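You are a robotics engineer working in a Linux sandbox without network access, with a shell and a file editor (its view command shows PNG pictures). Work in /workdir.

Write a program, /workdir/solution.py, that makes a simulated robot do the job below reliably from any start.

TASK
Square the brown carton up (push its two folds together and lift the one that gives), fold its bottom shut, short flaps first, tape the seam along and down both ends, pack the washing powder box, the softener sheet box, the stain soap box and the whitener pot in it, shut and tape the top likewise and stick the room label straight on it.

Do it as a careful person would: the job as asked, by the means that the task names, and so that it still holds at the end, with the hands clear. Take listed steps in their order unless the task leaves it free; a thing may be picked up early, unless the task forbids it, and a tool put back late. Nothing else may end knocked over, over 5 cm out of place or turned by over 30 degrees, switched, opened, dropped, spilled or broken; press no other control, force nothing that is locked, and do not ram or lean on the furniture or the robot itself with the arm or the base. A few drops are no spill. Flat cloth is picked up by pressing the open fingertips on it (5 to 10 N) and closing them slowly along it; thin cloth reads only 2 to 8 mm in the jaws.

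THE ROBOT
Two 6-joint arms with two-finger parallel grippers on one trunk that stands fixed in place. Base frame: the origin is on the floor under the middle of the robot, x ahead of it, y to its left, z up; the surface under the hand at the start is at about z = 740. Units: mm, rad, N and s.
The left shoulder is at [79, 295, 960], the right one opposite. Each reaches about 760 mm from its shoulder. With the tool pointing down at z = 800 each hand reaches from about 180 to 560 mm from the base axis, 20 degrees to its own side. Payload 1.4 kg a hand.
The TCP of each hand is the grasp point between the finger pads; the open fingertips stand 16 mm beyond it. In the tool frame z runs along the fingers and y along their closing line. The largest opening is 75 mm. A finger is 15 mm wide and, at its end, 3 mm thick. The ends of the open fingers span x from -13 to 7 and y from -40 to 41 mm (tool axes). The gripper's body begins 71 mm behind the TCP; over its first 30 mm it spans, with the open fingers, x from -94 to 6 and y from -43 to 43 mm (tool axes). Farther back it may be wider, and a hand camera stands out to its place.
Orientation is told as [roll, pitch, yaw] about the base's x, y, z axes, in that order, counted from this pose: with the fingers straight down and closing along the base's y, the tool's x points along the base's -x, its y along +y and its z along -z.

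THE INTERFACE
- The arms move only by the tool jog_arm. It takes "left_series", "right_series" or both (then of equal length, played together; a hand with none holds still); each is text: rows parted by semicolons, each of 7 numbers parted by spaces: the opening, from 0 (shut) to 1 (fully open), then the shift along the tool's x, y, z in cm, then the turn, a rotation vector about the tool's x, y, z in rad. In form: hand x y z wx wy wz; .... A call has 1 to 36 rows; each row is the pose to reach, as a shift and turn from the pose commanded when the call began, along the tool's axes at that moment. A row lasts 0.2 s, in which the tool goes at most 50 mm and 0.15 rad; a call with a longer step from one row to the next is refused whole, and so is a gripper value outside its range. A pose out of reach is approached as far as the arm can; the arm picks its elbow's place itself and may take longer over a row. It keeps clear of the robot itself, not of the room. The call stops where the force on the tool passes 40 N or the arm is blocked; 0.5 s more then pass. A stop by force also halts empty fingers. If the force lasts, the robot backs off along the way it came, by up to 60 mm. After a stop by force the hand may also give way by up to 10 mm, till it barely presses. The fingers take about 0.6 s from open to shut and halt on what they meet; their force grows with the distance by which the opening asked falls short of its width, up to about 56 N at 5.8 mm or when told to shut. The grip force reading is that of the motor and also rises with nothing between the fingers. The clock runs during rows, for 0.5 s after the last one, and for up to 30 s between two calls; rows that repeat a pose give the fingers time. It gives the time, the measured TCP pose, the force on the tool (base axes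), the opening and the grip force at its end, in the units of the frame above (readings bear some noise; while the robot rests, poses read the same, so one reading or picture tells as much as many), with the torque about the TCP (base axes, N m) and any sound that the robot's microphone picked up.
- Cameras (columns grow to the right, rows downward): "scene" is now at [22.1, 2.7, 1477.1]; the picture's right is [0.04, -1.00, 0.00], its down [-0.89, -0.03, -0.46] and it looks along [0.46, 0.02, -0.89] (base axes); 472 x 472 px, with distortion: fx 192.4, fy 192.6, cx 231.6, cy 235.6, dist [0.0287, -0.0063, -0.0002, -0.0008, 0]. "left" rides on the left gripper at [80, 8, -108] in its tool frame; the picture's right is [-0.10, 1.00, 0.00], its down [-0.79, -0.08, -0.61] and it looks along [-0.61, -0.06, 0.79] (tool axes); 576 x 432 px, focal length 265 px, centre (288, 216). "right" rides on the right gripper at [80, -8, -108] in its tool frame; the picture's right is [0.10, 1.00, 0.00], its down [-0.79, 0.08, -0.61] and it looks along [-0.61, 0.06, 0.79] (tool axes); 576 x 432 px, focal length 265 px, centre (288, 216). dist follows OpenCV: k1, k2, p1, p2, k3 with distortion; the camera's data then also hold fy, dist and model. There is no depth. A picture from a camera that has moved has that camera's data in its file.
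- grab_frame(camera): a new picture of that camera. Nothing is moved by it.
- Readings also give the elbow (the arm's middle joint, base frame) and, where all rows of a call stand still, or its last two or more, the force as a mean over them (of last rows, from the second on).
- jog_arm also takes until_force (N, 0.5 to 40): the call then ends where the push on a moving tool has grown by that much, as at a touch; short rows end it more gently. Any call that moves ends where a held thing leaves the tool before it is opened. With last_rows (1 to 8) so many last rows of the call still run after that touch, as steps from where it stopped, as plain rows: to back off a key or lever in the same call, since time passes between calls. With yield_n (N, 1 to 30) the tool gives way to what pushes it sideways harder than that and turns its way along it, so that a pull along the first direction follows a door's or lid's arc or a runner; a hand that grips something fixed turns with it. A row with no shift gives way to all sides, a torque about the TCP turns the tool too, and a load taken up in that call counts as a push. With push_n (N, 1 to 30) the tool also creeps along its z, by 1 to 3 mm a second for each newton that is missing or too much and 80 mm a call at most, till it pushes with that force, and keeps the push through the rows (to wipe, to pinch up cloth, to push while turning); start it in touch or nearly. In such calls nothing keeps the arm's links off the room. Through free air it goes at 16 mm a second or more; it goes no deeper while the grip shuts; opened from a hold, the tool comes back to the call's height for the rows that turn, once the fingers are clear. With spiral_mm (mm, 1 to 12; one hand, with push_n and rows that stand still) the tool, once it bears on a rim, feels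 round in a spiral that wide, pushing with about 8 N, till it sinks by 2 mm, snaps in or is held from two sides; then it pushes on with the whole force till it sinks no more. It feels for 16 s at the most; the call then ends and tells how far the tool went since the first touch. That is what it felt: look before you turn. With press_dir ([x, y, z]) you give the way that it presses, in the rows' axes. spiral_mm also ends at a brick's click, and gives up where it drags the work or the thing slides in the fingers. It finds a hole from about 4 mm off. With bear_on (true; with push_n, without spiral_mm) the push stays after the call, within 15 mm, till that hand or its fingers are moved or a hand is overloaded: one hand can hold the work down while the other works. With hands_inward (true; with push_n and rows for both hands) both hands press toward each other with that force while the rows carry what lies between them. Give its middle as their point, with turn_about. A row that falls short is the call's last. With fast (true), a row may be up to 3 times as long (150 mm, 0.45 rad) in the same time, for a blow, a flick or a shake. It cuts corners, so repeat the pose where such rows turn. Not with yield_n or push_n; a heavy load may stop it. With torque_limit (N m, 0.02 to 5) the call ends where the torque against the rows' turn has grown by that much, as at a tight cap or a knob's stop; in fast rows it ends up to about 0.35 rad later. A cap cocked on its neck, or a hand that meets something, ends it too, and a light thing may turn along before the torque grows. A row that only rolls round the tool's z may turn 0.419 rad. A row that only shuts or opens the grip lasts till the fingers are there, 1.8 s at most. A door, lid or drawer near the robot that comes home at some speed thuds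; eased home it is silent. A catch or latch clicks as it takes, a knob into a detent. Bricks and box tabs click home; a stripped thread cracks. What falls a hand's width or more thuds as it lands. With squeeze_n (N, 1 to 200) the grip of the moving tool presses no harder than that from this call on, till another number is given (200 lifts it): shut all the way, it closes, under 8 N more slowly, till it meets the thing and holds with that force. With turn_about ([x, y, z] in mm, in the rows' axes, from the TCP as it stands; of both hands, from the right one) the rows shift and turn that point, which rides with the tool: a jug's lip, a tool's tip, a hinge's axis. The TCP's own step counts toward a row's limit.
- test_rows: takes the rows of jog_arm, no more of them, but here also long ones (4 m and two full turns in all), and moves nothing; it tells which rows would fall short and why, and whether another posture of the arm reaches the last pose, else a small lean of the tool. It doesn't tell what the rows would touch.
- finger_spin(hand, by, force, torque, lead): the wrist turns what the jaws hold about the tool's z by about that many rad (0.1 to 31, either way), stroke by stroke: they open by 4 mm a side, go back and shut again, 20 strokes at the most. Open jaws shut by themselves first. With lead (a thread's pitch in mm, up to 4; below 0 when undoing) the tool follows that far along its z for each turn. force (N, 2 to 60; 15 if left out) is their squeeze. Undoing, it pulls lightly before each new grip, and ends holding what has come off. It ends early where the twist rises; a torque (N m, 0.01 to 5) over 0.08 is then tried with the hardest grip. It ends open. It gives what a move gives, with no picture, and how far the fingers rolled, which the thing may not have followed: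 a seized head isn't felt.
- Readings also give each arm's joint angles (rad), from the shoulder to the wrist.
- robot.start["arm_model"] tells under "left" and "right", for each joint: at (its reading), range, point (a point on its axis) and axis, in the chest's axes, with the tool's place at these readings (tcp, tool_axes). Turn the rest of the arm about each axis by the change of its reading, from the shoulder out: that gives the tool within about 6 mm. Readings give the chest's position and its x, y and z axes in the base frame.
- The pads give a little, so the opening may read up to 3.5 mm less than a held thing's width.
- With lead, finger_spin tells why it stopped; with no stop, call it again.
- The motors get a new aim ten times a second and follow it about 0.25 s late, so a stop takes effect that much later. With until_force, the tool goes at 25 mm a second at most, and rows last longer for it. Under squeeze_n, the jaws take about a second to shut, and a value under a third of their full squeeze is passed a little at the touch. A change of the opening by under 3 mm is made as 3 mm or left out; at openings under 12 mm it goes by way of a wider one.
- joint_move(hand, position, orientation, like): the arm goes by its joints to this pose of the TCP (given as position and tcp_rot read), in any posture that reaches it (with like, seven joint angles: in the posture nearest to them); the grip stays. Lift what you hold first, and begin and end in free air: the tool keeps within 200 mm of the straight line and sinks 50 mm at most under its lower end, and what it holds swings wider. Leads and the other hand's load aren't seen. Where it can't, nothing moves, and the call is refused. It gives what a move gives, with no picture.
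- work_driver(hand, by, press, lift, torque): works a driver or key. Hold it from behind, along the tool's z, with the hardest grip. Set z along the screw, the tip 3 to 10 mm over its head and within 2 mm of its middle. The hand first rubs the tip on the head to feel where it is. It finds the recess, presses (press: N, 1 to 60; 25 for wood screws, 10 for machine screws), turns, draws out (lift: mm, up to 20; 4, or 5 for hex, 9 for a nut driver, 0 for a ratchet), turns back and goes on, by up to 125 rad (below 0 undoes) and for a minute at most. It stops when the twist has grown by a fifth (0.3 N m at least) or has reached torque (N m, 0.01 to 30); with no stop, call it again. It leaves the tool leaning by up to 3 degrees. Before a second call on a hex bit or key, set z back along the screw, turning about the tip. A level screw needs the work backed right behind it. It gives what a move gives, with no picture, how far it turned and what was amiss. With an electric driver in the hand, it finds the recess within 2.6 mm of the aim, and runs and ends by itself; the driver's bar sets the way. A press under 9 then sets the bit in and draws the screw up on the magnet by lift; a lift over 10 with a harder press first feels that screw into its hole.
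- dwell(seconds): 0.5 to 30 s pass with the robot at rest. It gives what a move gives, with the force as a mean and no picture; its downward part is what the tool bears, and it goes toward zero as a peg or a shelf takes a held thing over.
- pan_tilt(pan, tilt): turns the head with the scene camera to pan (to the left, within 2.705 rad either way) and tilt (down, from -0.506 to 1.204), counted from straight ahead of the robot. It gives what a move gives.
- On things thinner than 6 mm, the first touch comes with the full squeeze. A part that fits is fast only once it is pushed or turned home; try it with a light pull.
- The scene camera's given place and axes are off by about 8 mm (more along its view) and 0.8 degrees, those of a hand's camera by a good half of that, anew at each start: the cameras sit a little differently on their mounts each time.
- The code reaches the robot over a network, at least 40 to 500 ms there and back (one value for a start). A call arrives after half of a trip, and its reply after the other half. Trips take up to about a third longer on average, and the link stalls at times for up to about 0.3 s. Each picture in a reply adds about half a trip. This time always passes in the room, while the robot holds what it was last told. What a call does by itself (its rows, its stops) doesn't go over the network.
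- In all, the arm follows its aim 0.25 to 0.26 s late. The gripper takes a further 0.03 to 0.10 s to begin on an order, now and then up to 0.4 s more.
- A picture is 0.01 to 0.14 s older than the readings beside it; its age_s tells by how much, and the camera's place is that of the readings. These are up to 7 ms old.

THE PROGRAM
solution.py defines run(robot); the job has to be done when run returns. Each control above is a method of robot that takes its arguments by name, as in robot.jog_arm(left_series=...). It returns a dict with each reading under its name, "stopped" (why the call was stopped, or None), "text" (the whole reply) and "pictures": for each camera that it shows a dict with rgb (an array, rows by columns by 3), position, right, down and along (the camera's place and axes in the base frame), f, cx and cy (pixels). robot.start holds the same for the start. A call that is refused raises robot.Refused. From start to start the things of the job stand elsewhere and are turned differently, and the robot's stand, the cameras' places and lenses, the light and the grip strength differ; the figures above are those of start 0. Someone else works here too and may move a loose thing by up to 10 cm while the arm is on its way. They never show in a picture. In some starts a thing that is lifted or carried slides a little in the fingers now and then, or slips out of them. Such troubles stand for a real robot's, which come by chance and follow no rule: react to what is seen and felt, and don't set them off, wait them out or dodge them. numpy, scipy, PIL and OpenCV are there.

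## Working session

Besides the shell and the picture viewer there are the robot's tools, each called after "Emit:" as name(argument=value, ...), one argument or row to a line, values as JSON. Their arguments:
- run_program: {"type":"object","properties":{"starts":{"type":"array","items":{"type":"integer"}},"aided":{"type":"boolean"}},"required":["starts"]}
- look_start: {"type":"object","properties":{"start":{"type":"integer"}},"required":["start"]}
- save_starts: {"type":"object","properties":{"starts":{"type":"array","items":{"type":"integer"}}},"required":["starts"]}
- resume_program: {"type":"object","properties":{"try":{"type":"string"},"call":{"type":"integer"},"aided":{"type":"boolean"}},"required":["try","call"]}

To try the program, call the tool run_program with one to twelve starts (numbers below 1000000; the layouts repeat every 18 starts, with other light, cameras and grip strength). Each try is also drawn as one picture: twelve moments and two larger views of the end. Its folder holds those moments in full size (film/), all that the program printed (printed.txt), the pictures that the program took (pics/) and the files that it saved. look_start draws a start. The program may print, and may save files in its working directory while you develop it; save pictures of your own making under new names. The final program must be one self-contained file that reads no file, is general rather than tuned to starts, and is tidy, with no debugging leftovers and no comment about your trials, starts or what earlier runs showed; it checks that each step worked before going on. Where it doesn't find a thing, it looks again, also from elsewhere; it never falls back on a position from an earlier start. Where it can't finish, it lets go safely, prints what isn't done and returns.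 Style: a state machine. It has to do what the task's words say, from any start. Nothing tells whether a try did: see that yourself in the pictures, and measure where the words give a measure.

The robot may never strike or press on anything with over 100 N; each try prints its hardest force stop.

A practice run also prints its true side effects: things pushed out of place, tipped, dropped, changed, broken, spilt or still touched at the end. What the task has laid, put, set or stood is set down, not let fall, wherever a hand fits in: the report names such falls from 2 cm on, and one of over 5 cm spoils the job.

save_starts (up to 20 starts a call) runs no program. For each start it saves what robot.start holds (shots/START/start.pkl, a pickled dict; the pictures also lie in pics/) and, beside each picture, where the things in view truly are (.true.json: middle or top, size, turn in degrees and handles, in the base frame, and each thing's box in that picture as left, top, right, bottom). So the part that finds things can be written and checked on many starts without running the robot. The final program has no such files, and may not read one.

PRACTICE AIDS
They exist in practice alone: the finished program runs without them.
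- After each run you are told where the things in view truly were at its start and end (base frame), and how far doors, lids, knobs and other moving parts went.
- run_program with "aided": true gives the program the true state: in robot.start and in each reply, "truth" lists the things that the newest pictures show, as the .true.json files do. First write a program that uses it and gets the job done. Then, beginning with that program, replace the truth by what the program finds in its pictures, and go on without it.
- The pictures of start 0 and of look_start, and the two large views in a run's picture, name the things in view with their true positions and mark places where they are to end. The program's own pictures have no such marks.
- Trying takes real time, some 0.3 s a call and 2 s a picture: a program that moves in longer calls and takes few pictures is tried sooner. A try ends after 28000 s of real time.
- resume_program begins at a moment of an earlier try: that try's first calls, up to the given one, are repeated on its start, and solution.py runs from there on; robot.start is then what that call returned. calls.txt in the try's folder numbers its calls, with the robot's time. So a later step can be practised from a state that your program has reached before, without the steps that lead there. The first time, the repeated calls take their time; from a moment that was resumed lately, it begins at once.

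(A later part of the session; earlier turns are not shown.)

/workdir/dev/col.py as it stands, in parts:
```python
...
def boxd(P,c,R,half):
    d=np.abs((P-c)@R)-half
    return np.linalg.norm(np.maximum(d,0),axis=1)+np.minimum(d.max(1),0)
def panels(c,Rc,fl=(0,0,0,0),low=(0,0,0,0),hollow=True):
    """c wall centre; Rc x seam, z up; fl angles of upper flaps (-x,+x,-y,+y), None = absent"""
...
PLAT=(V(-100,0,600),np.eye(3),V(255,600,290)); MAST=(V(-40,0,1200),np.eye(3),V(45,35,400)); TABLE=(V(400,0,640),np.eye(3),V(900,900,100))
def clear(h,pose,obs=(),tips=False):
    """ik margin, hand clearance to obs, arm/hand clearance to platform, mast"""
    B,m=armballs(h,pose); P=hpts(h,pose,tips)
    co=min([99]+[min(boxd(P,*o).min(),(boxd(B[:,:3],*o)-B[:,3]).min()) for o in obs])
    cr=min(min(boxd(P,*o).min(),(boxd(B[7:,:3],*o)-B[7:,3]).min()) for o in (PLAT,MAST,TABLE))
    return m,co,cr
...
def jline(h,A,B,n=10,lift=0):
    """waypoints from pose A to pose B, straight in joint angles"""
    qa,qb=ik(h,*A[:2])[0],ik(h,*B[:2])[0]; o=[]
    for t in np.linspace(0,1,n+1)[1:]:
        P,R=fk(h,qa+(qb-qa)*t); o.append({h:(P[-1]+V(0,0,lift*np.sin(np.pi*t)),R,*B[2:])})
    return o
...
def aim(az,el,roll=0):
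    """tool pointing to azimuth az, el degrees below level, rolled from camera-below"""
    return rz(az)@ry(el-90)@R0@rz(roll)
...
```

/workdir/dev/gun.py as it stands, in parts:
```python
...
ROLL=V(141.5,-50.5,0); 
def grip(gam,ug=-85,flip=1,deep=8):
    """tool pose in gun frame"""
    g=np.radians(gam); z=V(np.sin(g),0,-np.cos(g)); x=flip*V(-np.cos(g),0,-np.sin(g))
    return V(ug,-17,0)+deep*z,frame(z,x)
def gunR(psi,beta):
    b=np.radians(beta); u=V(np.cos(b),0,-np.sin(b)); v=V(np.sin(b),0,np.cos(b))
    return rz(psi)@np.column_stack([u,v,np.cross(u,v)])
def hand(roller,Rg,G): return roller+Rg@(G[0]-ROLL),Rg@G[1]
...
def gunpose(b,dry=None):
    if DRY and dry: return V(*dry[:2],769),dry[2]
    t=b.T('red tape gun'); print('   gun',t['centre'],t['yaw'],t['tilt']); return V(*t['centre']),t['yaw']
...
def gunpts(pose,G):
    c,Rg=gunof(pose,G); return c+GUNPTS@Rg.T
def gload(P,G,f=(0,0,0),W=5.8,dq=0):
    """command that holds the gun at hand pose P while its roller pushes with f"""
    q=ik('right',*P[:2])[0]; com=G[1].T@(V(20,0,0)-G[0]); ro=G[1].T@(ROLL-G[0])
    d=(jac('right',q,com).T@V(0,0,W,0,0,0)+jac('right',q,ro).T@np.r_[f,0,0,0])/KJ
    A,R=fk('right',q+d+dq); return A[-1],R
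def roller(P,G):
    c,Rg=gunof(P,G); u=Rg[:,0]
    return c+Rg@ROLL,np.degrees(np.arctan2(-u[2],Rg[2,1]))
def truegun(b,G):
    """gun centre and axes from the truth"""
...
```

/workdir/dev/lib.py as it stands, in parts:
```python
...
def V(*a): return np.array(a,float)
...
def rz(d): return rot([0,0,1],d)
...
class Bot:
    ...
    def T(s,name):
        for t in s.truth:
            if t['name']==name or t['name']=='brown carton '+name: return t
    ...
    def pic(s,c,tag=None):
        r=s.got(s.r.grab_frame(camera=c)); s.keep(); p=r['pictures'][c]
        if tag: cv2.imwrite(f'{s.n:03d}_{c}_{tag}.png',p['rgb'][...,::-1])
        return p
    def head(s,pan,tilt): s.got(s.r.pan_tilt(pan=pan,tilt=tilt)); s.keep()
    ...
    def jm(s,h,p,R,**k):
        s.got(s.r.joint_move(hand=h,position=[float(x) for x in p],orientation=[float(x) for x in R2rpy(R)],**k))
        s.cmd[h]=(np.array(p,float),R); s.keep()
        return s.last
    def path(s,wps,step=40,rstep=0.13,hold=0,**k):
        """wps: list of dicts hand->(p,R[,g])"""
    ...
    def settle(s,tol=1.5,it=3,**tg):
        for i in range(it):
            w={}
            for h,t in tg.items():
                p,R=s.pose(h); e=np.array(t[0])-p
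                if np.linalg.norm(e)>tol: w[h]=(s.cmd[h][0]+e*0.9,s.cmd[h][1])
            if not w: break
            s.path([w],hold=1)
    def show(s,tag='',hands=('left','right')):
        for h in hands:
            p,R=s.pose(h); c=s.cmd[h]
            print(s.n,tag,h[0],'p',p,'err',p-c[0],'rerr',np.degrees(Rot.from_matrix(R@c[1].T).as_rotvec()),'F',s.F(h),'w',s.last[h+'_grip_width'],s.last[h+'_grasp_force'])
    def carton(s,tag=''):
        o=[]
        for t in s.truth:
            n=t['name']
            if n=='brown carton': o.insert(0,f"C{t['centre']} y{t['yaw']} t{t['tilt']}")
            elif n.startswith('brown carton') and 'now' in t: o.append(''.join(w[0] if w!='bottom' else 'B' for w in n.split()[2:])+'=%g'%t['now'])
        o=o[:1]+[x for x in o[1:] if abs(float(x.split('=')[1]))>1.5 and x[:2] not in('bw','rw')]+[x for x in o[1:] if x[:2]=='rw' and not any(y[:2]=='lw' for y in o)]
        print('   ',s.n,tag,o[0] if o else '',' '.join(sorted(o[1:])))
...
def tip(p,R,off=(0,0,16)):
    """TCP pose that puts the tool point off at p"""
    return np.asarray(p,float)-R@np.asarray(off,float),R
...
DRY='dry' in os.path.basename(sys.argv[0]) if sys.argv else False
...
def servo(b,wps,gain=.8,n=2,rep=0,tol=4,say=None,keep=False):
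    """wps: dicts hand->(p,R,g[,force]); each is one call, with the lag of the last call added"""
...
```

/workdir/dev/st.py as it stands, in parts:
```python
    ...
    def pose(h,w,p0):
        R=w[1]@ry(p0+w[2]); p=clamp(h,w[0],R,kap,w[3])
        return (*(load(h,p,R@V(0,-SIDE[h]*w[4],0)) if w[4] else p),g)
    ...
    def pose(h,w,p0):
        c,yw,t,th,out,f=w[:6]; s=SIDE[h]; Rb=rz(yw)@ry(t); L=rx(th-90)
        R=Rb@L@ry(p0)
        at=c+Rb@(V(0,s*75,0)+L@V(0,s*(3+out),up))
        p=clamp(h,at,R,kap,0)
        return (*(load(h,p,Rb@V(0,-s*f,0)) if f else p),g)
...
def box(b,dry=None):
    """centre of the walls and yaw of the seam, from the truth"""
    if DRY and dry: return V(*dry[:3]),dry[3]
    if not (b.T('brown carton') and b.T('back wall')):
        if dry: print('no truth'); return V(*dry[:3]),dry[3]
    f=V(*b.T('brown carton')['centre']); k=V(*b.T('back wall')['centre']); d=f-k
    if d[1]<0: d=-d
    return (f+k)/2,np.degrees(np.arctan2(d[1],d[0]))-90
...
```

View /workdir/runs/064_start0/film.png

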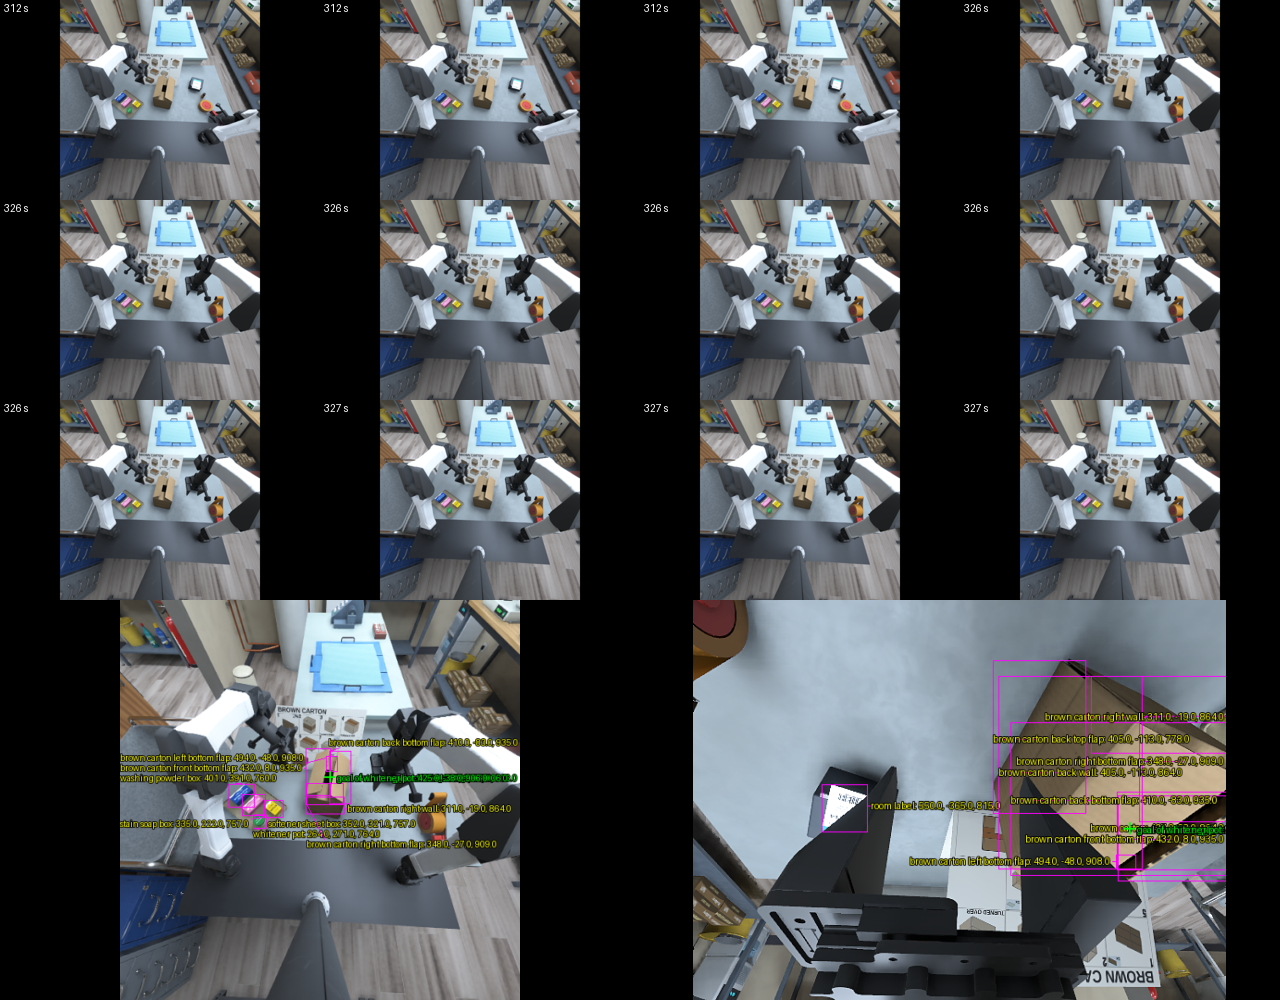

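```bash
cd /workdir && cat dev/col.py; tail -5 runs/059*/calls.txt | cut -c1-200; tail -8 runs/059*/printed.txt | cut -c1-250; echo; tail -4 runs/063*/calls.txt | cut -c1-200; tail -12 runs/063*/printed.txt | cut -c1-250; cat dev/dry.py
```

```text
from st import *
import itertools
def boxpts(lo,hi,n=3): return np.array(list(itertools.product(*[np.linspace(a,b,n) for a,b in zip(lo,hi)])))
def handpts(h,g,tips=True):
    P=[]; w=g*37.5
    for s in (1,-1):
        for z in ([16,5] if tips else [])+[-12,-30,-55,-71]:
            k=min(1,(16-z)/71)
            for x in (7,-3-27*k,-13-52*k):
                for y in (w,w+3+22*k): P.append((x,s*y,z))
    P=np.array(P,float)
    cyl=np.array([(-44+33*np.cos(a),33*np.sin(a),z) for a in np.arange(8)*np.pi/4 for z in (-120,-145,-170,-195)])
    cam=boxpts((-15,-15,-28),(15,15,0))@ry(-38).T+V(80,8*SIDE[h],-108)
    return np.vstack([P,boxpts((-94,-43,-101),(6,43,-71)),cyl,cam,[(30,0,-125)]])
def hpts(h,pose,tips=True,g=None):
    g=pose[2] if len(pose)>2 else (g or 0)
    return pose[0]+handpts(h,g,tips)@pose[1].T
def armballs(h,pose):
    q,m=ik(h,*pose[:2]); P,R=fk(h,q); o=[]
    for a,b,r in ((P[0],P[1],42),(P[1],P[2],36),(P[2],P[3],36)):
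        o+=[(*(a+(b-a)*t),r) for t in np.linspace(0,1,7)]
    return np.array(o),m
def boxd(P,c,R,half):
    d=np.abs((P-c)@R)-half
    return np.linalg.norm(np.maximum(d,0),axis=1)+np.minimum(d.max(1),0)
def panels(c,Rc,fl=(0,0,0,0),low=(0,0,0,0),hollow=True):
    """c wall centre; Rc x seam, z up; fl angles of upper flaps (-x,+x,-y,+y), None = absent"""
    o=[]
    for i,(n,d,L) in enumerate(((V(-1,0,0),110,75),(V(1,0,0),110,75),(V(0,-1,0),75,110),(V(0,1,0),75,110))):
        t=np.cross(V(0,0,1),n); ez=V(0,0,1)
        o.append((c+Rc@(n*d),Rc@np.column_stack([t,n,ez]),V(L,2,48)))
        for sg,ang in ((1,fl[i]),(-1,low[i])):
            if ang is None: continue
            a=np.radians(ang); u=sg*ez*np.cos(a)-n*np.sin(a)
            o.append((c+Rc@(n*d+sg*48*ez+37.5*u),Rc@np.column_stack([t,np.cross(u,t),u]),V(L,2,37.5)))
    return o
PLAT=(V(-100,0,600),np.eye(3),V(255,600,290)); MAST=(V(-40,0,1200),np.eye(3),V(45,35,400)); TABLE=(V(400,0,640),np.eye(3),V(900,900,100))
def clear(h,pose,obs=(),tips=False):
    """ik margin, hand clearance to obs, arm/hand clearance to platform, mast"""
    B,m=armballs(h,pose); P=hpts(h,pose,tips)
    co=min([99]+[min(boxd(P,*o).min(),(boxd(B[:,:3],*o)-B[:,3]).min()) for o in obs])
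    cr=min(min(boxd(P,*o).min(),(boxd(B[7:,:3],*o)-B[7:,3]).min()) for o in (PLAT,MAST,TABLE))
    return m,co,cr
def armarm(L,R,extra=None):
    S=[]
    for h,p in (('left',L),('right',R)):
        P=hpts(h,p); S.append(np.vstack([armballs(h,p)[0],np.column_stack([P,np.full(len(P),3)])]))
    if extra is not None: S[1]=np.vstack([S[1],extra])
    return (np.linalg.norm(S[0][:,None,:3]-S[1][None,:,:3],axis=2)-S[0][:,None,3]-S[1][None,:,3]).min()
def score(h,poses,obs=(),tips=False):
    """worst margin: joints in rad, clearances in units of 80 mm"""
    r=np.array([clear(h,p,obs[i] if obs and isinstance(obs[0],list) else obs,tips) for i,p in enumerate(poses)]).min(0)
    return min(r[0],r[1]/80,r[2]/80),r
def ear(h,c,Rc,phi,p=0,cam=1,half=73,rho=50,lat=0,g=0):
    """pinch on the upper flap at side s (carton axes: z up the tube, y to the left); phi outward bend"""
    s=SIDE[h]; a=np.radians(phi); u=V(0,s*np.sin(a),np.cos(a)); ex=V(1,0,0); k=np.radians(p)
    z=-u*np.cos(k)+ex*np.sin(k); x=cam*(ex*np.cos(k)+u*np.sin(k))
    return (*tip(c+Rc@(V(lat,s*half,48)+rho*u),Rc@frame(z,x),(0,0,10)),g)
def earw(c,Rc,phi,p=0,th=90,lat=0,g=0,hands=('left','right'),stage=2,**k):
    """stage 0 before the flap, 1 round its edge, 2 pinched"""
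    w=dict(k); t=np.radians(th)
    for h in hands:
        s=SIDE[h]; cc=V(*c)+Rc@V(s*75*np.cos(t),0,0); half=75*np.sin(t)-2
        P=ear(h,cc,Rc,phi,p,-1,half,50,lat,g)
        if stage<2:
            e=cc+Rc@V(lat,s*half,123); P=(*tip(e,P[1],(0,0,-8 if stage else 45)),1)
        w[h]=P
    return w
def view(h,eye,target,angs=(25,38,50),g=1):
    """best hand pose with its camera at eye and target in view"""
    d=unit(V(*target)-V(*eye)); best=None
    for ang in angs:
        dt=V(-np.sin(np.radians(ang)),0,np.cos(np.radians(ang)))
        for ro in range(0,360,15):
            R=rot(d,ro)@frame(d,(0.01,0.02,1))@frame(dt,(1,0,0)).T
            P=(V(*eye)-R@V(80,8*SIDE[h],-108),R,g); s=min(score(h,[P])[0],.3)-ang/1000
            if best is None or s>best[0]: best=(s,P)
    return best[1]
def jline(h,A,B,n=10,lift=0):
    """waypoints from pose A to pose B, straight in joint angles"""
    qa,qb=ik(h,*A[:2])[0],ik(h,*B[:2])[0]; o=[]
    for t in np.linspace(0,1,n+1)[1:]:
        P,R=fk(h,qa+(qb-qa)*t); o.append({h:(P[-1]+V(0,0,lift*np.sin(np.pi*t)),R,*B[2:])})
    return o
def fpt(c,Rc,i,al,rho=55,gap=3,lat=0):
    """point on the outer face of upper flap i (-x,+x,-y,+y), turned in by al; and the inward normal"""
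    n,d=((V(-1,0,0),108),(V(1,0,0),108),(V(0,-1,0),73),(V(0,1,0),73))[i]; a=np.radians(al); ez=V(0,0,1)
    m=n*np.cos(a)+ez*np.sin(a)
    return V(*c)+Rc@(n*d+48*ez+rho*(ez*np.cos(a)-n*np.sin(a))+gap*m+lat*np.cross(ez,n)),-Rc@m
def aim(az,el,roll=0):
    """tool pointing to azimuth az, el degrees below level, rolled from camera-below"""
    return rz(az)@ry(el-90)@R0@rz(roll)
def best(h,f,grid,top=5):
    o=[]
    for g in itertools.product(*grid):
        poses,obs=f(*g); o.append((*score(h,poses,obs),g))
    o.sort(key=lambda t:-t[0])
    for s,r,g in o[:top]: print(h,g,round(s,2),np.round(r,2).tolist())
    return o
def shortw(c,psi,an,af,gap=3,fn=None,ff=None,rho=50,**k):
    w=dict(k); Rc=rz(psi)
    for h,i,a,f in (('left',0,an,fn),('right',1,af,ff)):
        if a is None: continue
        t=np.clip(a/90,0,1); R=aim(-35,50+10*t,0) if i==0 else aim(90,38+28*t,30)
        p,n=fpt(c,Rc,i,a,rho,gap); w[h]=(*load(h,tip(p,R),n*(min(4,a/7) if f is None else f)),.02)
    return w
def longw(c,psi,a,gap=3,f=None,rho=50,lat=(0,0),hands=('left','right'),**k):
    w=dict(k); Rc=rz(psi)
    for h,i,l in (('left',3,lat[0]),('right',2,lat[1])):
        if h not in hands: continue
        t=np.clip(a/90,0,1); R=aim(-SIDE[h]*80+psi/2,15+30*t,0)
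        p,n=fpt(c,Rc,i,a,rho,gap,l); w[h]=(*load(h,tip(p,R),n*(min(5,a/6) if f is None else f)),.02)
    return w
def fpinch(c,Rc,a=60,cam=-1,lat=30,be=0,rho=50,g=0,back=0):
    """diagonal pinch on the far (+x) short flap; be = tool tilt out of the flap's plane"""
    u=V(np.sin(np.radians(be)),0,np.cos(np.radians(be))); k=np.radians(a); ey=V(0,1,0)
    z=-u*np.cos(k)+ey*np.sin(k); x=cam*(ey*np.cos(k)+u*np.sin(k))
    return (*tip(c+Rc@(V(108,lat,48+rho)+back*u),Rc@frame(z,x),(0,0,10)),g)
def hook(c,psi,al,f=0,up=0,over=25,az=15,**k):
    """right finger laid over the edge of the far short flap, turned in by al"""
    Rc=rz(psi); t=np.clip((al-30)/70,0,1); R=aim(az+psi,30+35*t,0)
    e,n=fpt(c,Rc,1,al,75,0); p,_=fpt(c,Rc,1,al,52,3)
    A=tip(e,R,(7,0,16-over)); B=tip(p,R,(4,0,16)); m=np.clip((al-30)/30,0,1)
    d=unit(V(0,0,-1)+m*n)
    return dict(k,right=(*load('right',(A[0]*(1-m)+B[0]*m+V(0,0,up),R),f*d),.02))
def endpose(b,name='left',dry=(375,-20,863,0)):
    """carton centre and yaw as the far short wall implies them"""
    if DRY: return V(*dry[:3]),dry[3]
    t=b.T(name+' wall'); ax=V(*b.T(name+' bottom flap')['axis']); psi=(np.degrees(np.arctan2(ax[1],ax[0]))+180)%180-90
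    c=V(*t['centre'])-rz(psi)@V(110,0,0); c[2]=863; return c,psi
def epinch(c,Rc,s,p,lat,rho=50,g=0,cam=1,half=73):
    """pinch on the long flap at side s, tool turned by p in the flap's plane"""
    k=np.radians(p); u=V(0,0,1); ex=V(1,0,0)
    z=-u*np.cos(k)-ex*np.sin(k); x=cam*(-ex*np.cos(k)+u*np.sin(k))
    return (*tip(c+Rc@(V(lat,s*half,48+rho)),Rc@frame(z,x),(0,0,10)),g)
def nearpose(b,dry=(375,-20,863,0),name='right'):
    if DRY: return V(*dry[:3]),dry[3]
    t=b.T(name+' wall'); ax=V(*b.T(name+' bottom flap')['axis']); psi=(np.degrees(np.arctan2(ax[1],ax[0]))+180)%180-90
    c=V(*t['centre'])+rz(psi)@V(110,0,0); c[2]=863; return c,psi
def tipnow(b,h,off=(0,0,16)):
    p,R=b.pose(h); return p+R@V(*off)
def pfold(c,Rc,al,a=55,lat=20,rho=48,g=0,back=0):
    """diagonal pinch on the far short flap, turned in by al"""
    H=c+Rc@V(108,0,48); Q=Rc@ry(-al); k=np.radians(a); u=V(0,0,1); ey=V(0,1,0)
    R=Q@frame(-u*np.cos(k)+ey*np.sin(k),-(ey*np.cos(k)+u*np.sin(k)))
    return (*tip(H+Q@V(0,lat,rho),R,(0,0,10+back)),g)
def strad(c,Rc,i,z,w,xm,lat=35,lean=10):
    """open jaws astride short wall i, their middle xm inside the hinge, tips z above it"""
    s=1 if i==0 else -1
    return (*tip(c+Rc@V(s*(xm-108),s*lat,48+z),Rc@ry(-lean)@ori(0,0,-90*s)),w/75)
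183 342.0 s jog_arm
184 343.0 s jog_arm
185 343.2 s grab_frame
186 343.4 s grab_frame
187 343.6 s grab_frame
[ -6.9   3.5 -19.1]    181  C[419.0, 26.0, 864.0] y176.0 t90 bBf=52.2 fBf=90.3 lBf=90 lw=87.4 rBf=90
[ -5.9   1.1 -10.2]    182  C[420.0, 24.0, 864.0] y176.0 t90 bBf=52.2 fBf=90.3 lBf=90 lw=87.4 rBf=90
[-5.2  1.6 -9.9]    183  C[420.0, 24.0, 864.0] y176.0 t90 bBf=52.2 fBf=90.3 lBf=90 lw=87.4 rBf=90
[-5.   1.6 -9.5]    184  C[420.0, 24.0, 864.0] y176.0 t90 bBf=52.2 fBf=90.3 lBf=90 lw=87.4 rBf=90
184  l p [388.8 -45.1 916.7] err [ 3.  -5.2 23.7] rerr [-2.9 -3.4 -1.4] F [-2.3  0.8  4.5] w 0.7 0.0
184  r p [ 418.8 -199.9 1184.7] err [ 2.3 -2.  -4.6] rerr [-0.7  2.1 -1.2] F [ 3.9 -3.8  3.9] w 0.0 43.5
None
[ 464.  -211.9  992.9] (array([ 464. , -211.9,  992.9]), np.float64(66.54824363475265))

192 339.7 s grab_frame
193 339.9 s grab_frame
194 341.0 s jog_arm
195 341.9 s jog_arm
185 [ 261.1 -480.6  921.2] 21.8 56.1 [-1.  -0.2 -7.5] [-0.31, 0.17, -0.08] (array([ 46.2, -23.7,   8.7]), [222.0, -502.0, 928.0], 4)
186 [ 263.  -478.8  925. ] 21.8 56.4 [-0.2  0.3 -7.5] [-0.38, 0.23, -0.06] (array([ 45.9, -24.6,   9.2]), [224.0, -502.0, 932.0], 4)
187 [ 264.9 -477.2  930.2] 21.8 56.4 [-0.9 -0.5 -9.1] [-0.41, 0.28, -0.06] (array([ 45.7, -23.7,   8.8]), [227.0, -502.0, 937.0], 5)
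188 [ 267.7 -475.   935.6] 21.8 55.9 [-1.5  0.1 -9. ] [-0.44, 0.3, -0.08] (array([ 44.8, -24.8,   8.9]), [231.0, -501.0, 943.0], 6)
191 [ 277.7 -467.6  948.3] 23.8 0.1 [-1.3  0.1 -4.2] [-0.12, 0.06, -0.15] (array([  7.6, -20.4, 113.7]), [258.0, -486.0, 908.0], 50)
  # 194 ['stopped in row 1 (right hand): the held thing left the tool; the commanded pose is now the measured one']
195 [ 285.2 -462.8  958.4] 0.0 43.0 [-1.   0.7 -3.9] [-0.13, 0.07, -0.08] (array([-76.7,  66.8, 180.2]), [324.0, -631.0, 769.0], 0)
"""dry run of solution.py: rows are taken as reached, truth stays as at the start"""
import sys,os,re,glob; sys.path[:0]=['/workdir','/workdir/dev']
from lib import *
import lib
class Fake:
    def __init__(s):
        src=open('/workdir/solution.py').read(); m=re.search(r'res=\((\d+),(\d+)\)',src)
        if m: s.start=pickle.load(open(glob.glob(f'/workdir/runs/{int(m[1]):03d}*/state.pkl')[0],'rb'))[int(m[2])][2]
        else:
            n=sys.argv[1] if len(sys.argv)>1 else '0'; s.start=pickle.load(open(f'/workdir/shots/{n}/start.pkl','rb'))
            s.start['truth']=[t for f in glob.glob(f'/workdir/shots/{n}/pics/*true.json') for t in json.load(open(f))['things']]
        s.l=dict(s.start); s.l.update(text='clock',stopped=None); s.t=0
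    def __getattr__(s,n):
        def f(**k):
            if n=='grab_frame': return dict(pictures={k['camera']:dict(rgb=np.zeros((4,4,3),np.uint8))})
            s.t+=k.get('seconds',.6)+.2*max(k.get(h+'_series','').count(';')+1 for h in SIDE)
            return s.l
        return f
keep=Bot.keep
def k2(s):
    for h in SIDE: s.last[h+'_position']=s.cmd[h][0]; s.last[h+'_tcp_rot']=R2rpy(s.cmd[h][1])
Bot.keep=k2; Bot.show=Bot.carton=lambda *a,**k:None
os.chdir('/tmp'); import solution; r=Fake(); solution.run(r); print('dry ok, %.0f s'%r.t)
```

```bash
cd /workdir && cat > solution.py <<'EOF'
import sys; sys.path.insert(0,'/workdir/dev')
from col import *
from gun import *
def run(robot):
    b=Bot(robot,res=(59,187)); Z=V(0,0,1)
    p,R=b.cmd['left']; b.path([dict(left=(p+V(0,20,70),R)),dict(left=(p+V(-30,150,110),R,.8))])
    G=grip(15,ug=-50,flip=-1)
    b.pic('scene'); c,psi=box(b,(410,-50,863,-4)); c[2]=863; print(c,psi); b.obs=panels(c,rz(psi),(90,90,52,52))
    def H(x,y,z,be): return gload(hand(c+rz(psi)@V(x,y,52+z),gunR(psi,be),G),G,W=4)
    for k in range(3):
        gc,yaw=gunpose(b,(300,-430,70)); P=(gc+rz(yaw)@G[0],rz(yaw)@G[1])
        b.jm('right',P[0]+140*Z,P[1])
        b.path([dict(right=(None,None,1),n=3),dict(right=(*P,1),step=25)],hold=1); b.settle(right=P)
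        b.path([dict(right=(None,None,0))],hold=3); b.show(hands=['right']); b.gun=G
        b.path([dict(right=(P[0]+170*Z,P[1]),step=20)],hold=2)
        if b.last['right_grip_width']>10 or DRY:
            b.path(jline('right',b.cmd['right'],H(60,-170,60,70),lift=60),hold=2); b.show(hands=['right'])
        if b.last['right_grip_width']>10 or DRY: break
        b.jm('right',*H(60,-170,60,70)); b.pic('scene')
    def L(z,w,f=0): return dict(left=(*tip(c+rz(psi)@V(-70,0,52+z),aim(psi,62,0)),w/75,V(0,0,-f)))
    b.path([{'left':(*tip(c+rz(psi)@V(-70,130,140),aim(psi,55,0)),.8)},{'left':L(70,60)['left'][:3]}]); b.carton(); b.obs=()
    say=lambda E:(print(*E,end=''),b.carton())
    b.servo([L(45,60),L(30,56,4),L(15,44,9),L(0,38,15)],rep=1,say=say); b.show(); b.pic('right'); b.pic('scene')
    print(b.T('red tape gun')); c1,R1=truegun(b,G); print(c1+R1@ROLL,roller(b.pose('right'),G))
EOF
python dev/dry.py | grep -o 'line.*\|dry ok.*\|!!.*\|Error.*'; grep -A3 -i 'gun' runs/059*/*.txt | tail -5 | cut -c1-300; ls runs/059*
```

```text
line [13] r ik 0.41 obs 99@0/10 room 2
line [14] r ik 0.91 obs 99@0/4 room 2
!! reach right row 24 [ 411.5 -277.6 1148.5] [-0.33, 0.41, 0.87, 1.92, 0.42, -1.43] -0.39
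calls.txt
film
film.png
pics
printed.txt
solution.py
state.pklreach
```

```bash
cd /workdir && cat > /tmp/a.py <<'EOF'
import sys; sys.path.insert(0,'/workdir/dev')
from col import *
from gun import *
G=grip(15,ug=-50,flip=-1)
for c,psi in ((V(421,-37.5,863),-10.5),(V(415,-50,863),-4),(V(400,-50,863),-10),(V(380,-50,863),-20)):
  print(c,psi)
  for x,y,z,be in [(60,-170,60,70),(60,-170,40,60),(150,0,30,75),(150,0,-40,85),(126,0,-50,85),(126,0,0,85),(126,0,-50,70),(126,0,0,70),(100,0,12,75),(100,0,12,60),(0,0,12,60),(0,0,12,45),(-110,0,12,35),(-126,0,-55,35),(-126,0,-55,60)]:
    P=hand(c+rz(psi)@V(x,y,52+z),gunR(psi,be),G); q,m=ik('right',*P)
    gp=gunpts(P,G)
    print((x,y,z,be),P[0],np.round(q,2).tolist(),round(m,2),np.round(clear('right',P)[2]),round(boxd(gp,*PLAT).min()))
EOF
python /tmp/a.py; cat runs/059*/solution.py | head -20
```

```text
[421.  -37.5 863. ] -10.5
(60, -170, 60, 70) [ 417.7 -201.9 1164.5] [-0.14, 0.05, 1.41, 1.2, 0.28, -1.43] 0.24 248.0 289
(60, -170, 40, 60) [ 385.8 -196.  1135.8] [-0.14, -0.21, 1.82, 0.87, 0.29, -1.42] 0.25 225.0 285
(150, 0, 30, 75) [ 553.5  -54.2 1136.6] [0.23, 0.51, 1.05, 0.53, 0.54, -0.72] 0.5 269.0 400
(150, 0, -40, 85) [ 586.5  -60.3 1066.6] [0.19, 0.7, 0.99, 0.49, 0.47, -0.64] 0.44 251.0 396
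(126, 0, -50, 85) [ 562.9  -55.9 1056.6] [0.21, 0.58, 1.22, 0.35, 0.49, -0.62] 0.45 242.0 373
(126, 0, 0, 85) [ 562.9  -55.9 1106.6] [0.21, 0.61, 0.98, 0.57, 0.49, -0.62] 0.45 260.0 374
(126, 0, -50, 70) [ 513.5  -46.8 1054.5] [0.27, 0.3, 1.69, 0.03, 0.6, -0.74] 0.56 242.0 362
(126, 0, 0, 70) [ 513.5  -46.8 1104.5] [0.27, 0.28, 1.51, 0.22, 0.6, -0.74] 0.56 244.0 374
(100, 0, 12, 75) [ 504.3  -45.1 1118.6] [0.28, 0.28, 1.44, 0.32, 0.58, -0.67] 0.55 244.0 349
(100, 0, 12, 60) [ 456.1  -36.2 1107.8] [0.36, 0.03, 1.84, 0.04, 0.71, -0.81] 0.68 232.0 338
(0, 0, 12, 60) [ 357.8  -17.9 1107.8] [0.56, -0.28, 2.13, 0.01, 0.9, -0.72] 0.86 219.0 250
(0, 0, 12, 45) [ 314.    -9.8 1084.6] [0.75, -0.45, 2.41, -0.19, 1.12, -0.89] 0.65 186.0 223
(-110, 0, 12, 35) [ 180.6   14.9 1063.1] [1.44, -0.64, 2.64, -0.28, 1.83, -0.94] 0.41 44.0 124
(-126, 0, -55, 35) [164.8  17.8 996.1] [1.52, -0.47, 2.86, -0.66, 1.92, -0.92] 0.19 28.0 65
(-126, 0, -55, 60) [ 233.9    5.  1040.8] [1.01, -0.57, 2.58, -0.21, 1.33, -0.59] 0.47 117.0 110
[415. -50. 863.] -4
(60, -170, 60, 70) [ 430.3 -213.7 1164.5] [-0.18, 0.37, 0.97, 1.87, 0.25, -2.01] -0.34 280.0 306
(60, -170, 40, 60) [ 398.  -211.5 1135.8] [-0.2, 0.09, 1.47, 1.56, 0.23, -2.09] -0.03 255.0 301
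(150, 0, 30, 75) [ 548.5  -51.6 1136.6] [0.22, 0.61, 0.85, 0.75, 0.43, -0.86] 0.4 260.0 399
(150, 0, -40, 85) [ 582.   -53.9 1066.6] [0.19, 0.84, 0.7, 0.79, 0.38, -0.81] 0.23 237.0 396
(126, 0, -50, 85) [ 558.1  -52.3 1056.6] [0.2, 0.67, 1.04, 0.6, 0.39, -0.79] 0.36 242.0 372
(126, 0, 0, 85) [ 558.1  -52.3 1106.6] [0.2, 0.75, 0.71, 0.85, 0.39, -0.79] 0.24 246.0 373
(126, 0, -50, 70) [ 508.   -48.8 1054.5] [0.25, 0.34, 1.6, 0.18, 0.48, -0.87] 0.44 242.0 360
(126, 0, 0, 70) [ 508.   -48.8 1104.5] [0.25, 0.34, 1.42, 0.38, 0.48, -0.87] 0.44 250.0 373
(100, 0, 12, 75) [ 498.7  -48.1 1118.6] [0.25, 0.34, 1.34, 0.49, 0.46, -0.82] 0.43 251.0 348
(100, 0, 12, 60) [ 449.8  -44.7 1107.8] [0.31, 0.06, 1.8, 0.15, 0.56, -0.91] 0.53 233.0 336
(0, 0, 12, 60) [ 350.   -37.7 1107.8] [0.46, -0.3, 2.13, 0.1, 0.69, -0.82] 0.66 226.0 247
(0, 0, 12, 45) [ 305.5  -34.6 1084.6] [0.6, -0.52, 2.43, -0.11, 0.88, -0.96] 0.62 193.0 220
(-110, 0, 12, 35) [ 170.2  -25.1 1063.1] [1.35, -0.93, 2.72, -0.07, 1.63, -0.97] 0.33 55.0 121
(-126, 0, -55, 35) [154.2 -24.  996.1] [1.47, -0.87, 2.98, -0.39, 1.75, -0.95] 0.08 41.0 60
(-126, 0, -55, 60) [ 224.3  -28.9 1040.8] [0.84, -0.73, 2.63, -0.07, 1.06, -0.67] 0.42 123.0 106
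[400. -50. 863.] -10
(60, -170, 60, 70) [ 398.1 -214.4 1164.5] [-0.2, 0.05, 1.38, 1.44, 0.26, -1.65] 0.1 250.0 271
(60, -170, 40, 60) [ 366.2 -208.8 1135.8] [-0.2, -0.2, 1.78, 1.13, 0.25, -1.66] 0.21 223.0 266
(150, 0, 30, 75) [ 532.6  -65.5 1136.6] [0.21, 0.41, 1.19, 0.51, 0.52, -0.74] 0.48 261.0 380
(150, 0, -40, 85) [ 565.7  -71.4 1066.6] [0.17, 0.6, 1.15, 0.46, 0.45, -0.67] 0.42 252.0 376
(126, 0, -50, 85) [ 542.   -67.2 1056.6] [0.19, 0.49, 1.35, 0.34, 0.47, -0.65] 0.43 242.0 352
(126, 0, 0, 85) [ 542.   -67.2 1106.6] [0.19, 0.51, 1.13, 0.55, 0.47, -0.65] 0.43 269.0 353
(126, 0, -50, 70) [ 492.6  -58.5 1054.5] [0.26, 0.22, 1.79, 0.03, 0.57, -0.76] 0.54 242.0 342
(126, 0, 0, 70) [ 492.6  -58.5 1104.5] [0.26, 0.2, 1.61, 0.22, 0.57, -0.76] 0.54 240.0 354
(100, 0, 12, 75) [ 483.4  -56.9 1118.6] [0.26, 0.2, 1.54, 0.32, 0.56, -0.7] 0.52 240.0 329
(100, 0, 12, 60) [ 435.1  -48.3 1107.8] [0.35, -0.05, 1.93, 0.06, 0.69, -0.82] 0.66 232.0 319
(0, 0, 12, 60) [ 336.6  -31.  1107.8] [0.56, -0.38, 2.2, 0.05, 0.88, -0.73] 0.85 218.0 232
(0, 0, 12, 45) [ 292.8  -23.2 1084.6] [0.76, -0.56, 2.46, -0.13, 1.13, -0.89] 0.59 169.0 205
(-110, 0, 12, 35) [ 159.1    0.3 1063.1] [1.55, -0.74, 2.67, -0.21, 1.93, -0.92] 0.38 28.0 113
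(-126, 0, -55, 35) [143.4   3.1 996.1] [1.64, -0.58, 2.9, -0.59, 2.02, -0.9] 0.15 13.0 48
(-126, 0, -55, 60) [ 212.6   -9.1 1040.8] [1.06, -0.69, 2.63, -0.13, 1.37, -0.58] 0.42 104.0 94
[380. -50. 863.] -20
(60, -170, 60, 70) [ 349.6 -211.6 1164.5] [-0.2, -0.35, 1.8, 0.93, 0.34, -1.13] 0.31 215.0 218
(60, -170, 40, 60) [ 319.1 -200.5 1135.8] [-0.15, -0.61, 2.11, 0.69, 0.4, -1.12] 0.36 209.0 212
(150, 0, 30, 75) [ 507.9  -88.3 1136.6] [0.21, 0.18, 1.52, 0.29, 0.67, -0.6] 0.63 242.0 349
(150, 0, -40, 85) [ 539.4  -99.8 1066.6] [0.15, 0.35, 1.55, 0.17, 0.58, -0.51] 0.54 252.0 345
(126, 0, -50, 85) [ 516.9  -91.6 1056.6] [0.18, 0.27, 1.7, 0.08, 0.6, -0.49] 0.57 242.0 322
(126, 0, 0, 85) [ 516.9  -91.6 1106.6] [0.18, 0.26, 1.51, 0.27, 0.6, -0.49] 0.57 251.0 323
(126, 0, -50, 70) [ 469.7  -74.4 1054.5] [0.28, 0.04, 2.02, -0.13, 0.75, -0.63] 0.72 234.0 313
(126, 0, 0, 70) [ 469.7  -74.4 1104.5] [0.28, 0.01, 1.85, 0.07, 0.75, -0.63] 0.72 234.0 324
(100, 0, 12, 75) [ 460.9  -71.2 1118.6] [0.28, 0.01, 1.78, 0.16, 0.74, -0.56] 0.7 234.0 300
(100, 0, 12, 60) [ 414.9  -54.5 1107.8] [0.43, -0.2, 2.08, -0.02, 0.93, -0.71] 0.89 228.0 294
(0, 0, 12, 60) [ 320.9  -20.3 1107.8] [0.74, -0.45, 2.25, 0.01, 1.23, -0.62] 0.8 198.0 208
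(0, 0, 12, 45) [ 279.    -5.  1084.6] [1.01, -0.54, 2.46, -0.17, 1.54, -0.81] 0.59 143.0 188
(-110, 0, 12, 35) [ 151.5   41.4 1063.1] [1.68, -0.42, 2.53, -0.35, 2.24, -0.86] 0.52 8.0 106
(-126, 0, -55, 35) [136.5  46.9 996.1] [1.74, -0.21, 2.7, -0.72, 2.3, -0.84] 0.36 -7.0 39
(-126, 0, -55, 60) [ 202.5   22.8 1040.8] [1.32, -0.53, 2.57, -0.23, 1.79, -0.49] 0.49 83.0 82
import sys; sys.path.insert(0,'/workdir/dev')
from col import *
from gun import *
def run(robot):
    b=Bot(robot,res=(58,174)); Z=V(0,0,1)
    c,psi=V(421,-37.5,863),-10.5; b.obs=panels(c,rz(psi),(90,90,52,52))
    G=grip(15,ug=-55,flip=-1); b.gun=G
    def H(x,y,z,be): return gload(hand(c+rz(psi)@V(x,y,52+z),gunR(psi,be),G),G,W=4)
    b.path(jline('right',b.cmd['right'],H(60,-170,60,70),lift=60),hold=2); b.show(hands=['right'])
    def L(y,z,f=0): return dict(left=(*tip(c+rz(psi)@V(-20,y,52+z),aim(-70+psi,8,0),(7,0,16)),.02,V(0,0,-f)))
    b.path([{'left':L(-28,75)['left'][:3]}]); b.obs=()
    say=lambda E:(print(*E,end=''),b.carton())
    b.servo([L(-28,50),L(-28,30,5),L(-28,12,8),L(-28,2,10)],rep=2,say=say); b.show(); b.pic('left'); b.pic('right'); b.pic('scene')
    print(b.T('red tape gun')); c1,R1=truegun(b,G); print(c1+R1@ROLL,roller(b.pose('right'),G))
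```

```bash
cd /workdir && sed -i 's/H(60,-170,60,70)/H(130,-40,70,70)/g; s/lift=60/lift=30/; s/(410,-50,863,-4)/(415,-51,863,-4)/' solution.py && python dev/dry.py | grep -o 'line.*\|dry ok.*\|!!.*\|Error.*'
```

```text
line [13] r ik 0.41 obs 99@0/10 room 2
line [14] r ik 0.91 obs 99@0/4 room 2
dry ok, 25 s
```

Emit:
resume_program(
  try="059_start0",
  call=187,
  aided=true,
)

```text
start 0: the program crashed; ended at 346 s after 2 calls; force stops 0; side effects: none; picture: runs/065_start0/film.png
truly, at the start (base frame, mm): brown carton middle [308.0, -19.0, 742.0], turned -90.0 degrees; washing powder box middle [401.0, 391.0, 760.0], turned 145.0 degrees; brown carton inside top [266.0, -19.0, 818.0], turned -90.0 degrees; softener sheet box middle [352.0, 321.0, 757.0], turned 145.0 degrees; stain soap box middle [335.0, 222.0, 757.0], turned 145.0 degrees; whitener pot middle [264.0, 271.0, 764.0], turned 145.0 degrees; room label middle [550.0, -365.0, 815.0], turned -108.0 degrees; brown carton left bottom flap middle [226.0, 17.0, 748.0], turned to 0.0 degrees (shut 90.0, open 0.0); brown carton left wall middle [308.0, 16.0, 748.0], turned to 2.0 degrees (shut 90.0, open 0.0); brown carton front bottom flap middle [222.0, -18.0, 742.0], turned to 0.0 degrees (shut 90.0, open 0.0); brown carton left top flap middle [391.0, 16.0, 748.0], turned to 0.0 degrees (shut 90.0, open 0.0); brown carton front top flap middle [395.0, -19.0, 742.0], turned to 0.0 degrees (shut 90.0, open 0.0); brown carton back bottom flap middle [221.0, -168.0, 751.0], turned to 0.0 degrees (shut 90.0, open 0.0); brown carton back wall middle [307.0, -169.0, 751.0], turned to 178.0 degrees (shut 90.0, open 0.0); goods tray middle [350.0, 319.0, 746.0], turned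 145.0 degrees; brown carton back top flap middle [394.0, -169.0, 751.0], turned to 0.0 degrees (shut 90.0, open 0.0)
truly, at the end (base frame, mm): brown carton middle [432.0, 39.0, 864.0], turned 175.0 degrees; washing powder box middle [401.0, 391.0, 760.0], turned 145.0 degrees; brown carton inside top [425.0, -37.0, 906.0], turned 175.0 degrees; softener sheet box middle [352.0, 321.0, 757.0], turned 145.0 degrees; stain soap box middle [335.0, 222.0, 757.0], turned 145.0 degrees; whitener pot middle [264.0, 271.0, 764.0], turned 145.0 degrees; room label middle [550.0, -365.0, 815.0], turned -108.0 degrees; brown carton front bottom flap middle [429.0, 9.0, 935.0], turned to 53.1 degrees (shut 90.0, open 0.0); brown carton right bottom flap middle [348.0, -32.0, 908.0], turned to 90.0 degrees (shut 90.0, open 0.0); brown carton right wall middle [310.0, -27.0, 864.0], turned to 87.4 degrees (shut 90.0, open 0.0); brown carton back bottom flap middle [414.0, -83.0, 936.0], turned to 52.2 degrees (shut 90.0, open 0.0); brown carton left bottom flap middle [495.0, -42.0, 908.0], turned to 90.0 degrees (shut 90.0, open 0.0); brown carton front top flap middle [432.0, 39.0, 778.0], turned to 0.7 degrees (shut 90.0, open 0.0); brown carton right top flap middle [311.0, -27.0, 782.0], turned to 1.0 degrees (shut 90.0, open 0.0); brown carton left wall middle [533.0, -47.0, 864.0], turned to 87.4 degrees (shut 90.0, open 0.0); brown carton left top flap middle [533.0, -47.0, 782.0], turned to 0.1 degrees (shut 90.0, open 0.0)
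truly, parts that move: brown carton left bottom flap turns from 90 (shut) to 0 (open) degrees: 0 at the start, 0 to 90 on the way, 90 at the end; brown carton left wall turns from 90 (shut) to 0 (open) degrees: 2 at the start, 2 to 87.4 on the way, 87.4 at the end; brown carton front bottom flap turns from 90 (shut) to 0 (open) degrees: 0 at the start, 0 to 90.3 on the way, 53.1 at the end; brown carton left top flap turns from 90 (shut) to 0 (open) degrees: 0 at the start, 0 to 0.1 on the way, 0.1 at the end; brown carton front top flap turns from 90 (shut) to 0 (open) degrees: 0 at the start, 0 to 1.5 on the way, 0.7 at the end; brown carton back bottom flap turns from 90 (shut) to 0 (open) degrees: 0 at the start, 0 to 52.3 on the way, 52.2 at the end; brown carton back wall turns from 90 (shut) to 0 (open) degrees: 178 at the start, 178 to 178 on the way, 178 at the end; brown carton back top flap turns from 90 (shut) to 0 (open) degrees: 0 at the start, 0 to 0 on the way, 0 at the end
no truth
[415. -51. 863.] -4
Traceback (most recent call last):
  File "solution.py", line 11, in run
    gc,yaw=gunpose(b,(300,-430,70)); P=(gc+rz(yaw)@G[0],rz(yaw)@G[1])
           ~~~~~~~^^^^^^^^^^^^^^^^^
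  File "/workdir/dev/gun.py", line 24, in gunpose
    t=b.T('red tape gun'); print('   gun',t['centre'],t['yaw'],t['tilt']); return V(*t['centre']),t['yaw']
                                          ~^^^^^^^^^^
TypeError: 'NoneType' object is not subscriptable
```

View /workdir/runs/065_start0/film.png

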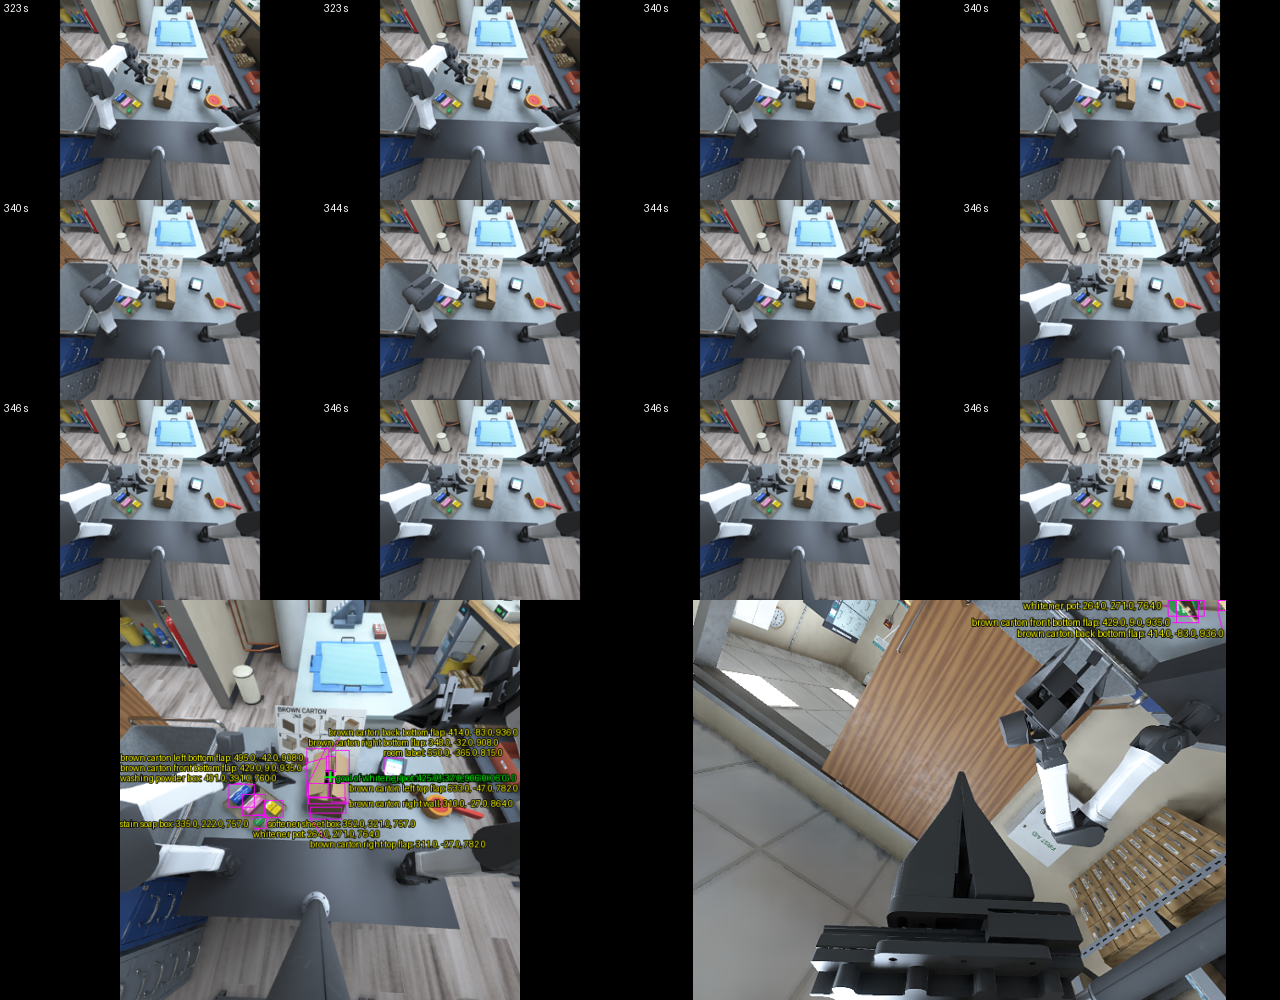

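```bash
cd /workdir && python - <<'EOF'
s=open('solution.py').read()
s=s.replace("b.pic('scene'); c,psi=box(b,(415,-51,863,-4)); c[2]=863; print(c,psi);","c,psi=V(422,-37,863),-5;")
s=s.replace("        gc,yaw=gunpose","        b.head(-1.9,.9); b.pic('scene'); gc,yaw=gunpose").replace("; b.pic('scene')\n    def L","\n    b.head(0,1.1)\n    def L")
open('solution.py','w').write(s)
EOF
cat solution.py; python dev/dry.py | grep -o 'line.*\|dry ok.*\|!!.*\|Error.*'
```

```text
import sys; sys.path.insert(0,'/workdir/dev')
from col import *
from gun import *
def run(robot):
    b=Bot(robot,res=(59,187)); Z=V(0,0,1)
    p,R=b.cmd['left']; b.path([dict(left=(p+V(0,20,70),R)),dict(left=(p+V(-30,150,110),R,.8))])
    G=grip(15,ug=-50,flip=-1)
    c,psi=V(422,-37,863),-5; b.obs=panels(c,rz(psi),(90,90,52,52))
    def H(x,y,z,be): return gload(hand(c+rz(psi)@V(x,y,52+z),gunR(psi,be),G),G,W=4)
    for k in range(3):
        b.head(-1.9,.9); b.pic('scene'); gc,yaw=gunpose(b,(300,-430,70)); P=(gc+rz(yaw)@G[0],rz(yaw)@G[1])
        b.jm('right',P[0]+140*Z,P[1])
        b.path([dict(right=(None,None,1),n=3),dict(right=(*P,1),step=25)],hold=1); b.settle(right=P)
        b.path([dict(right=(None,None,0))],hold=3); b.show(hands=['right']); b.gun=G
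        b.path([dict(right=(P[0]+170*Z,P[1]),step=20)],hold=2)
        if b.last['right_grip_width']>10 or DRY:
            b.path(jline('right',b.cmd['right'],H(130,-40,70,70),lift=30),hold=2); b.show(hands=['right'])
        if b.last['right_grip_width']>10 or DRY: break
        b.jm('right',*H(130,-40,70,70))
    b.head(0,1.1)
    def L(z,w,f=0): return dict(left=(*tip(c+rz(psi)@V(-70,0,52+z),aim(psi,62,0)),w/75,V(0,0,-f)))
    b.path([{'left':(*tip(c+rz(psi)@V(-70,130,140),aim(psi,55,0)),.8)},{'left':L(70,60)['left'][:3]}]); b.carton(); b.obs=()
    say=lambda E:(print(*E,end=''),b.carton())
    b.servo([L(45,60),L(30,56,4),L(15,44,9),L(0,38,15)],rep=1,say=say); b.show(); b.pic('right'); b.pic('scene')
    print(b.T('red tape gun')); c1,R1=truegun(b,G); print(c1+R1@ROLL,roller(b.pose('right'),G))
line [13] r ik 0.41 obs 99@0/10 room 2
line [14] r ik 0.91 obs 99@0/4 room 2
dry ok, 27 s
```

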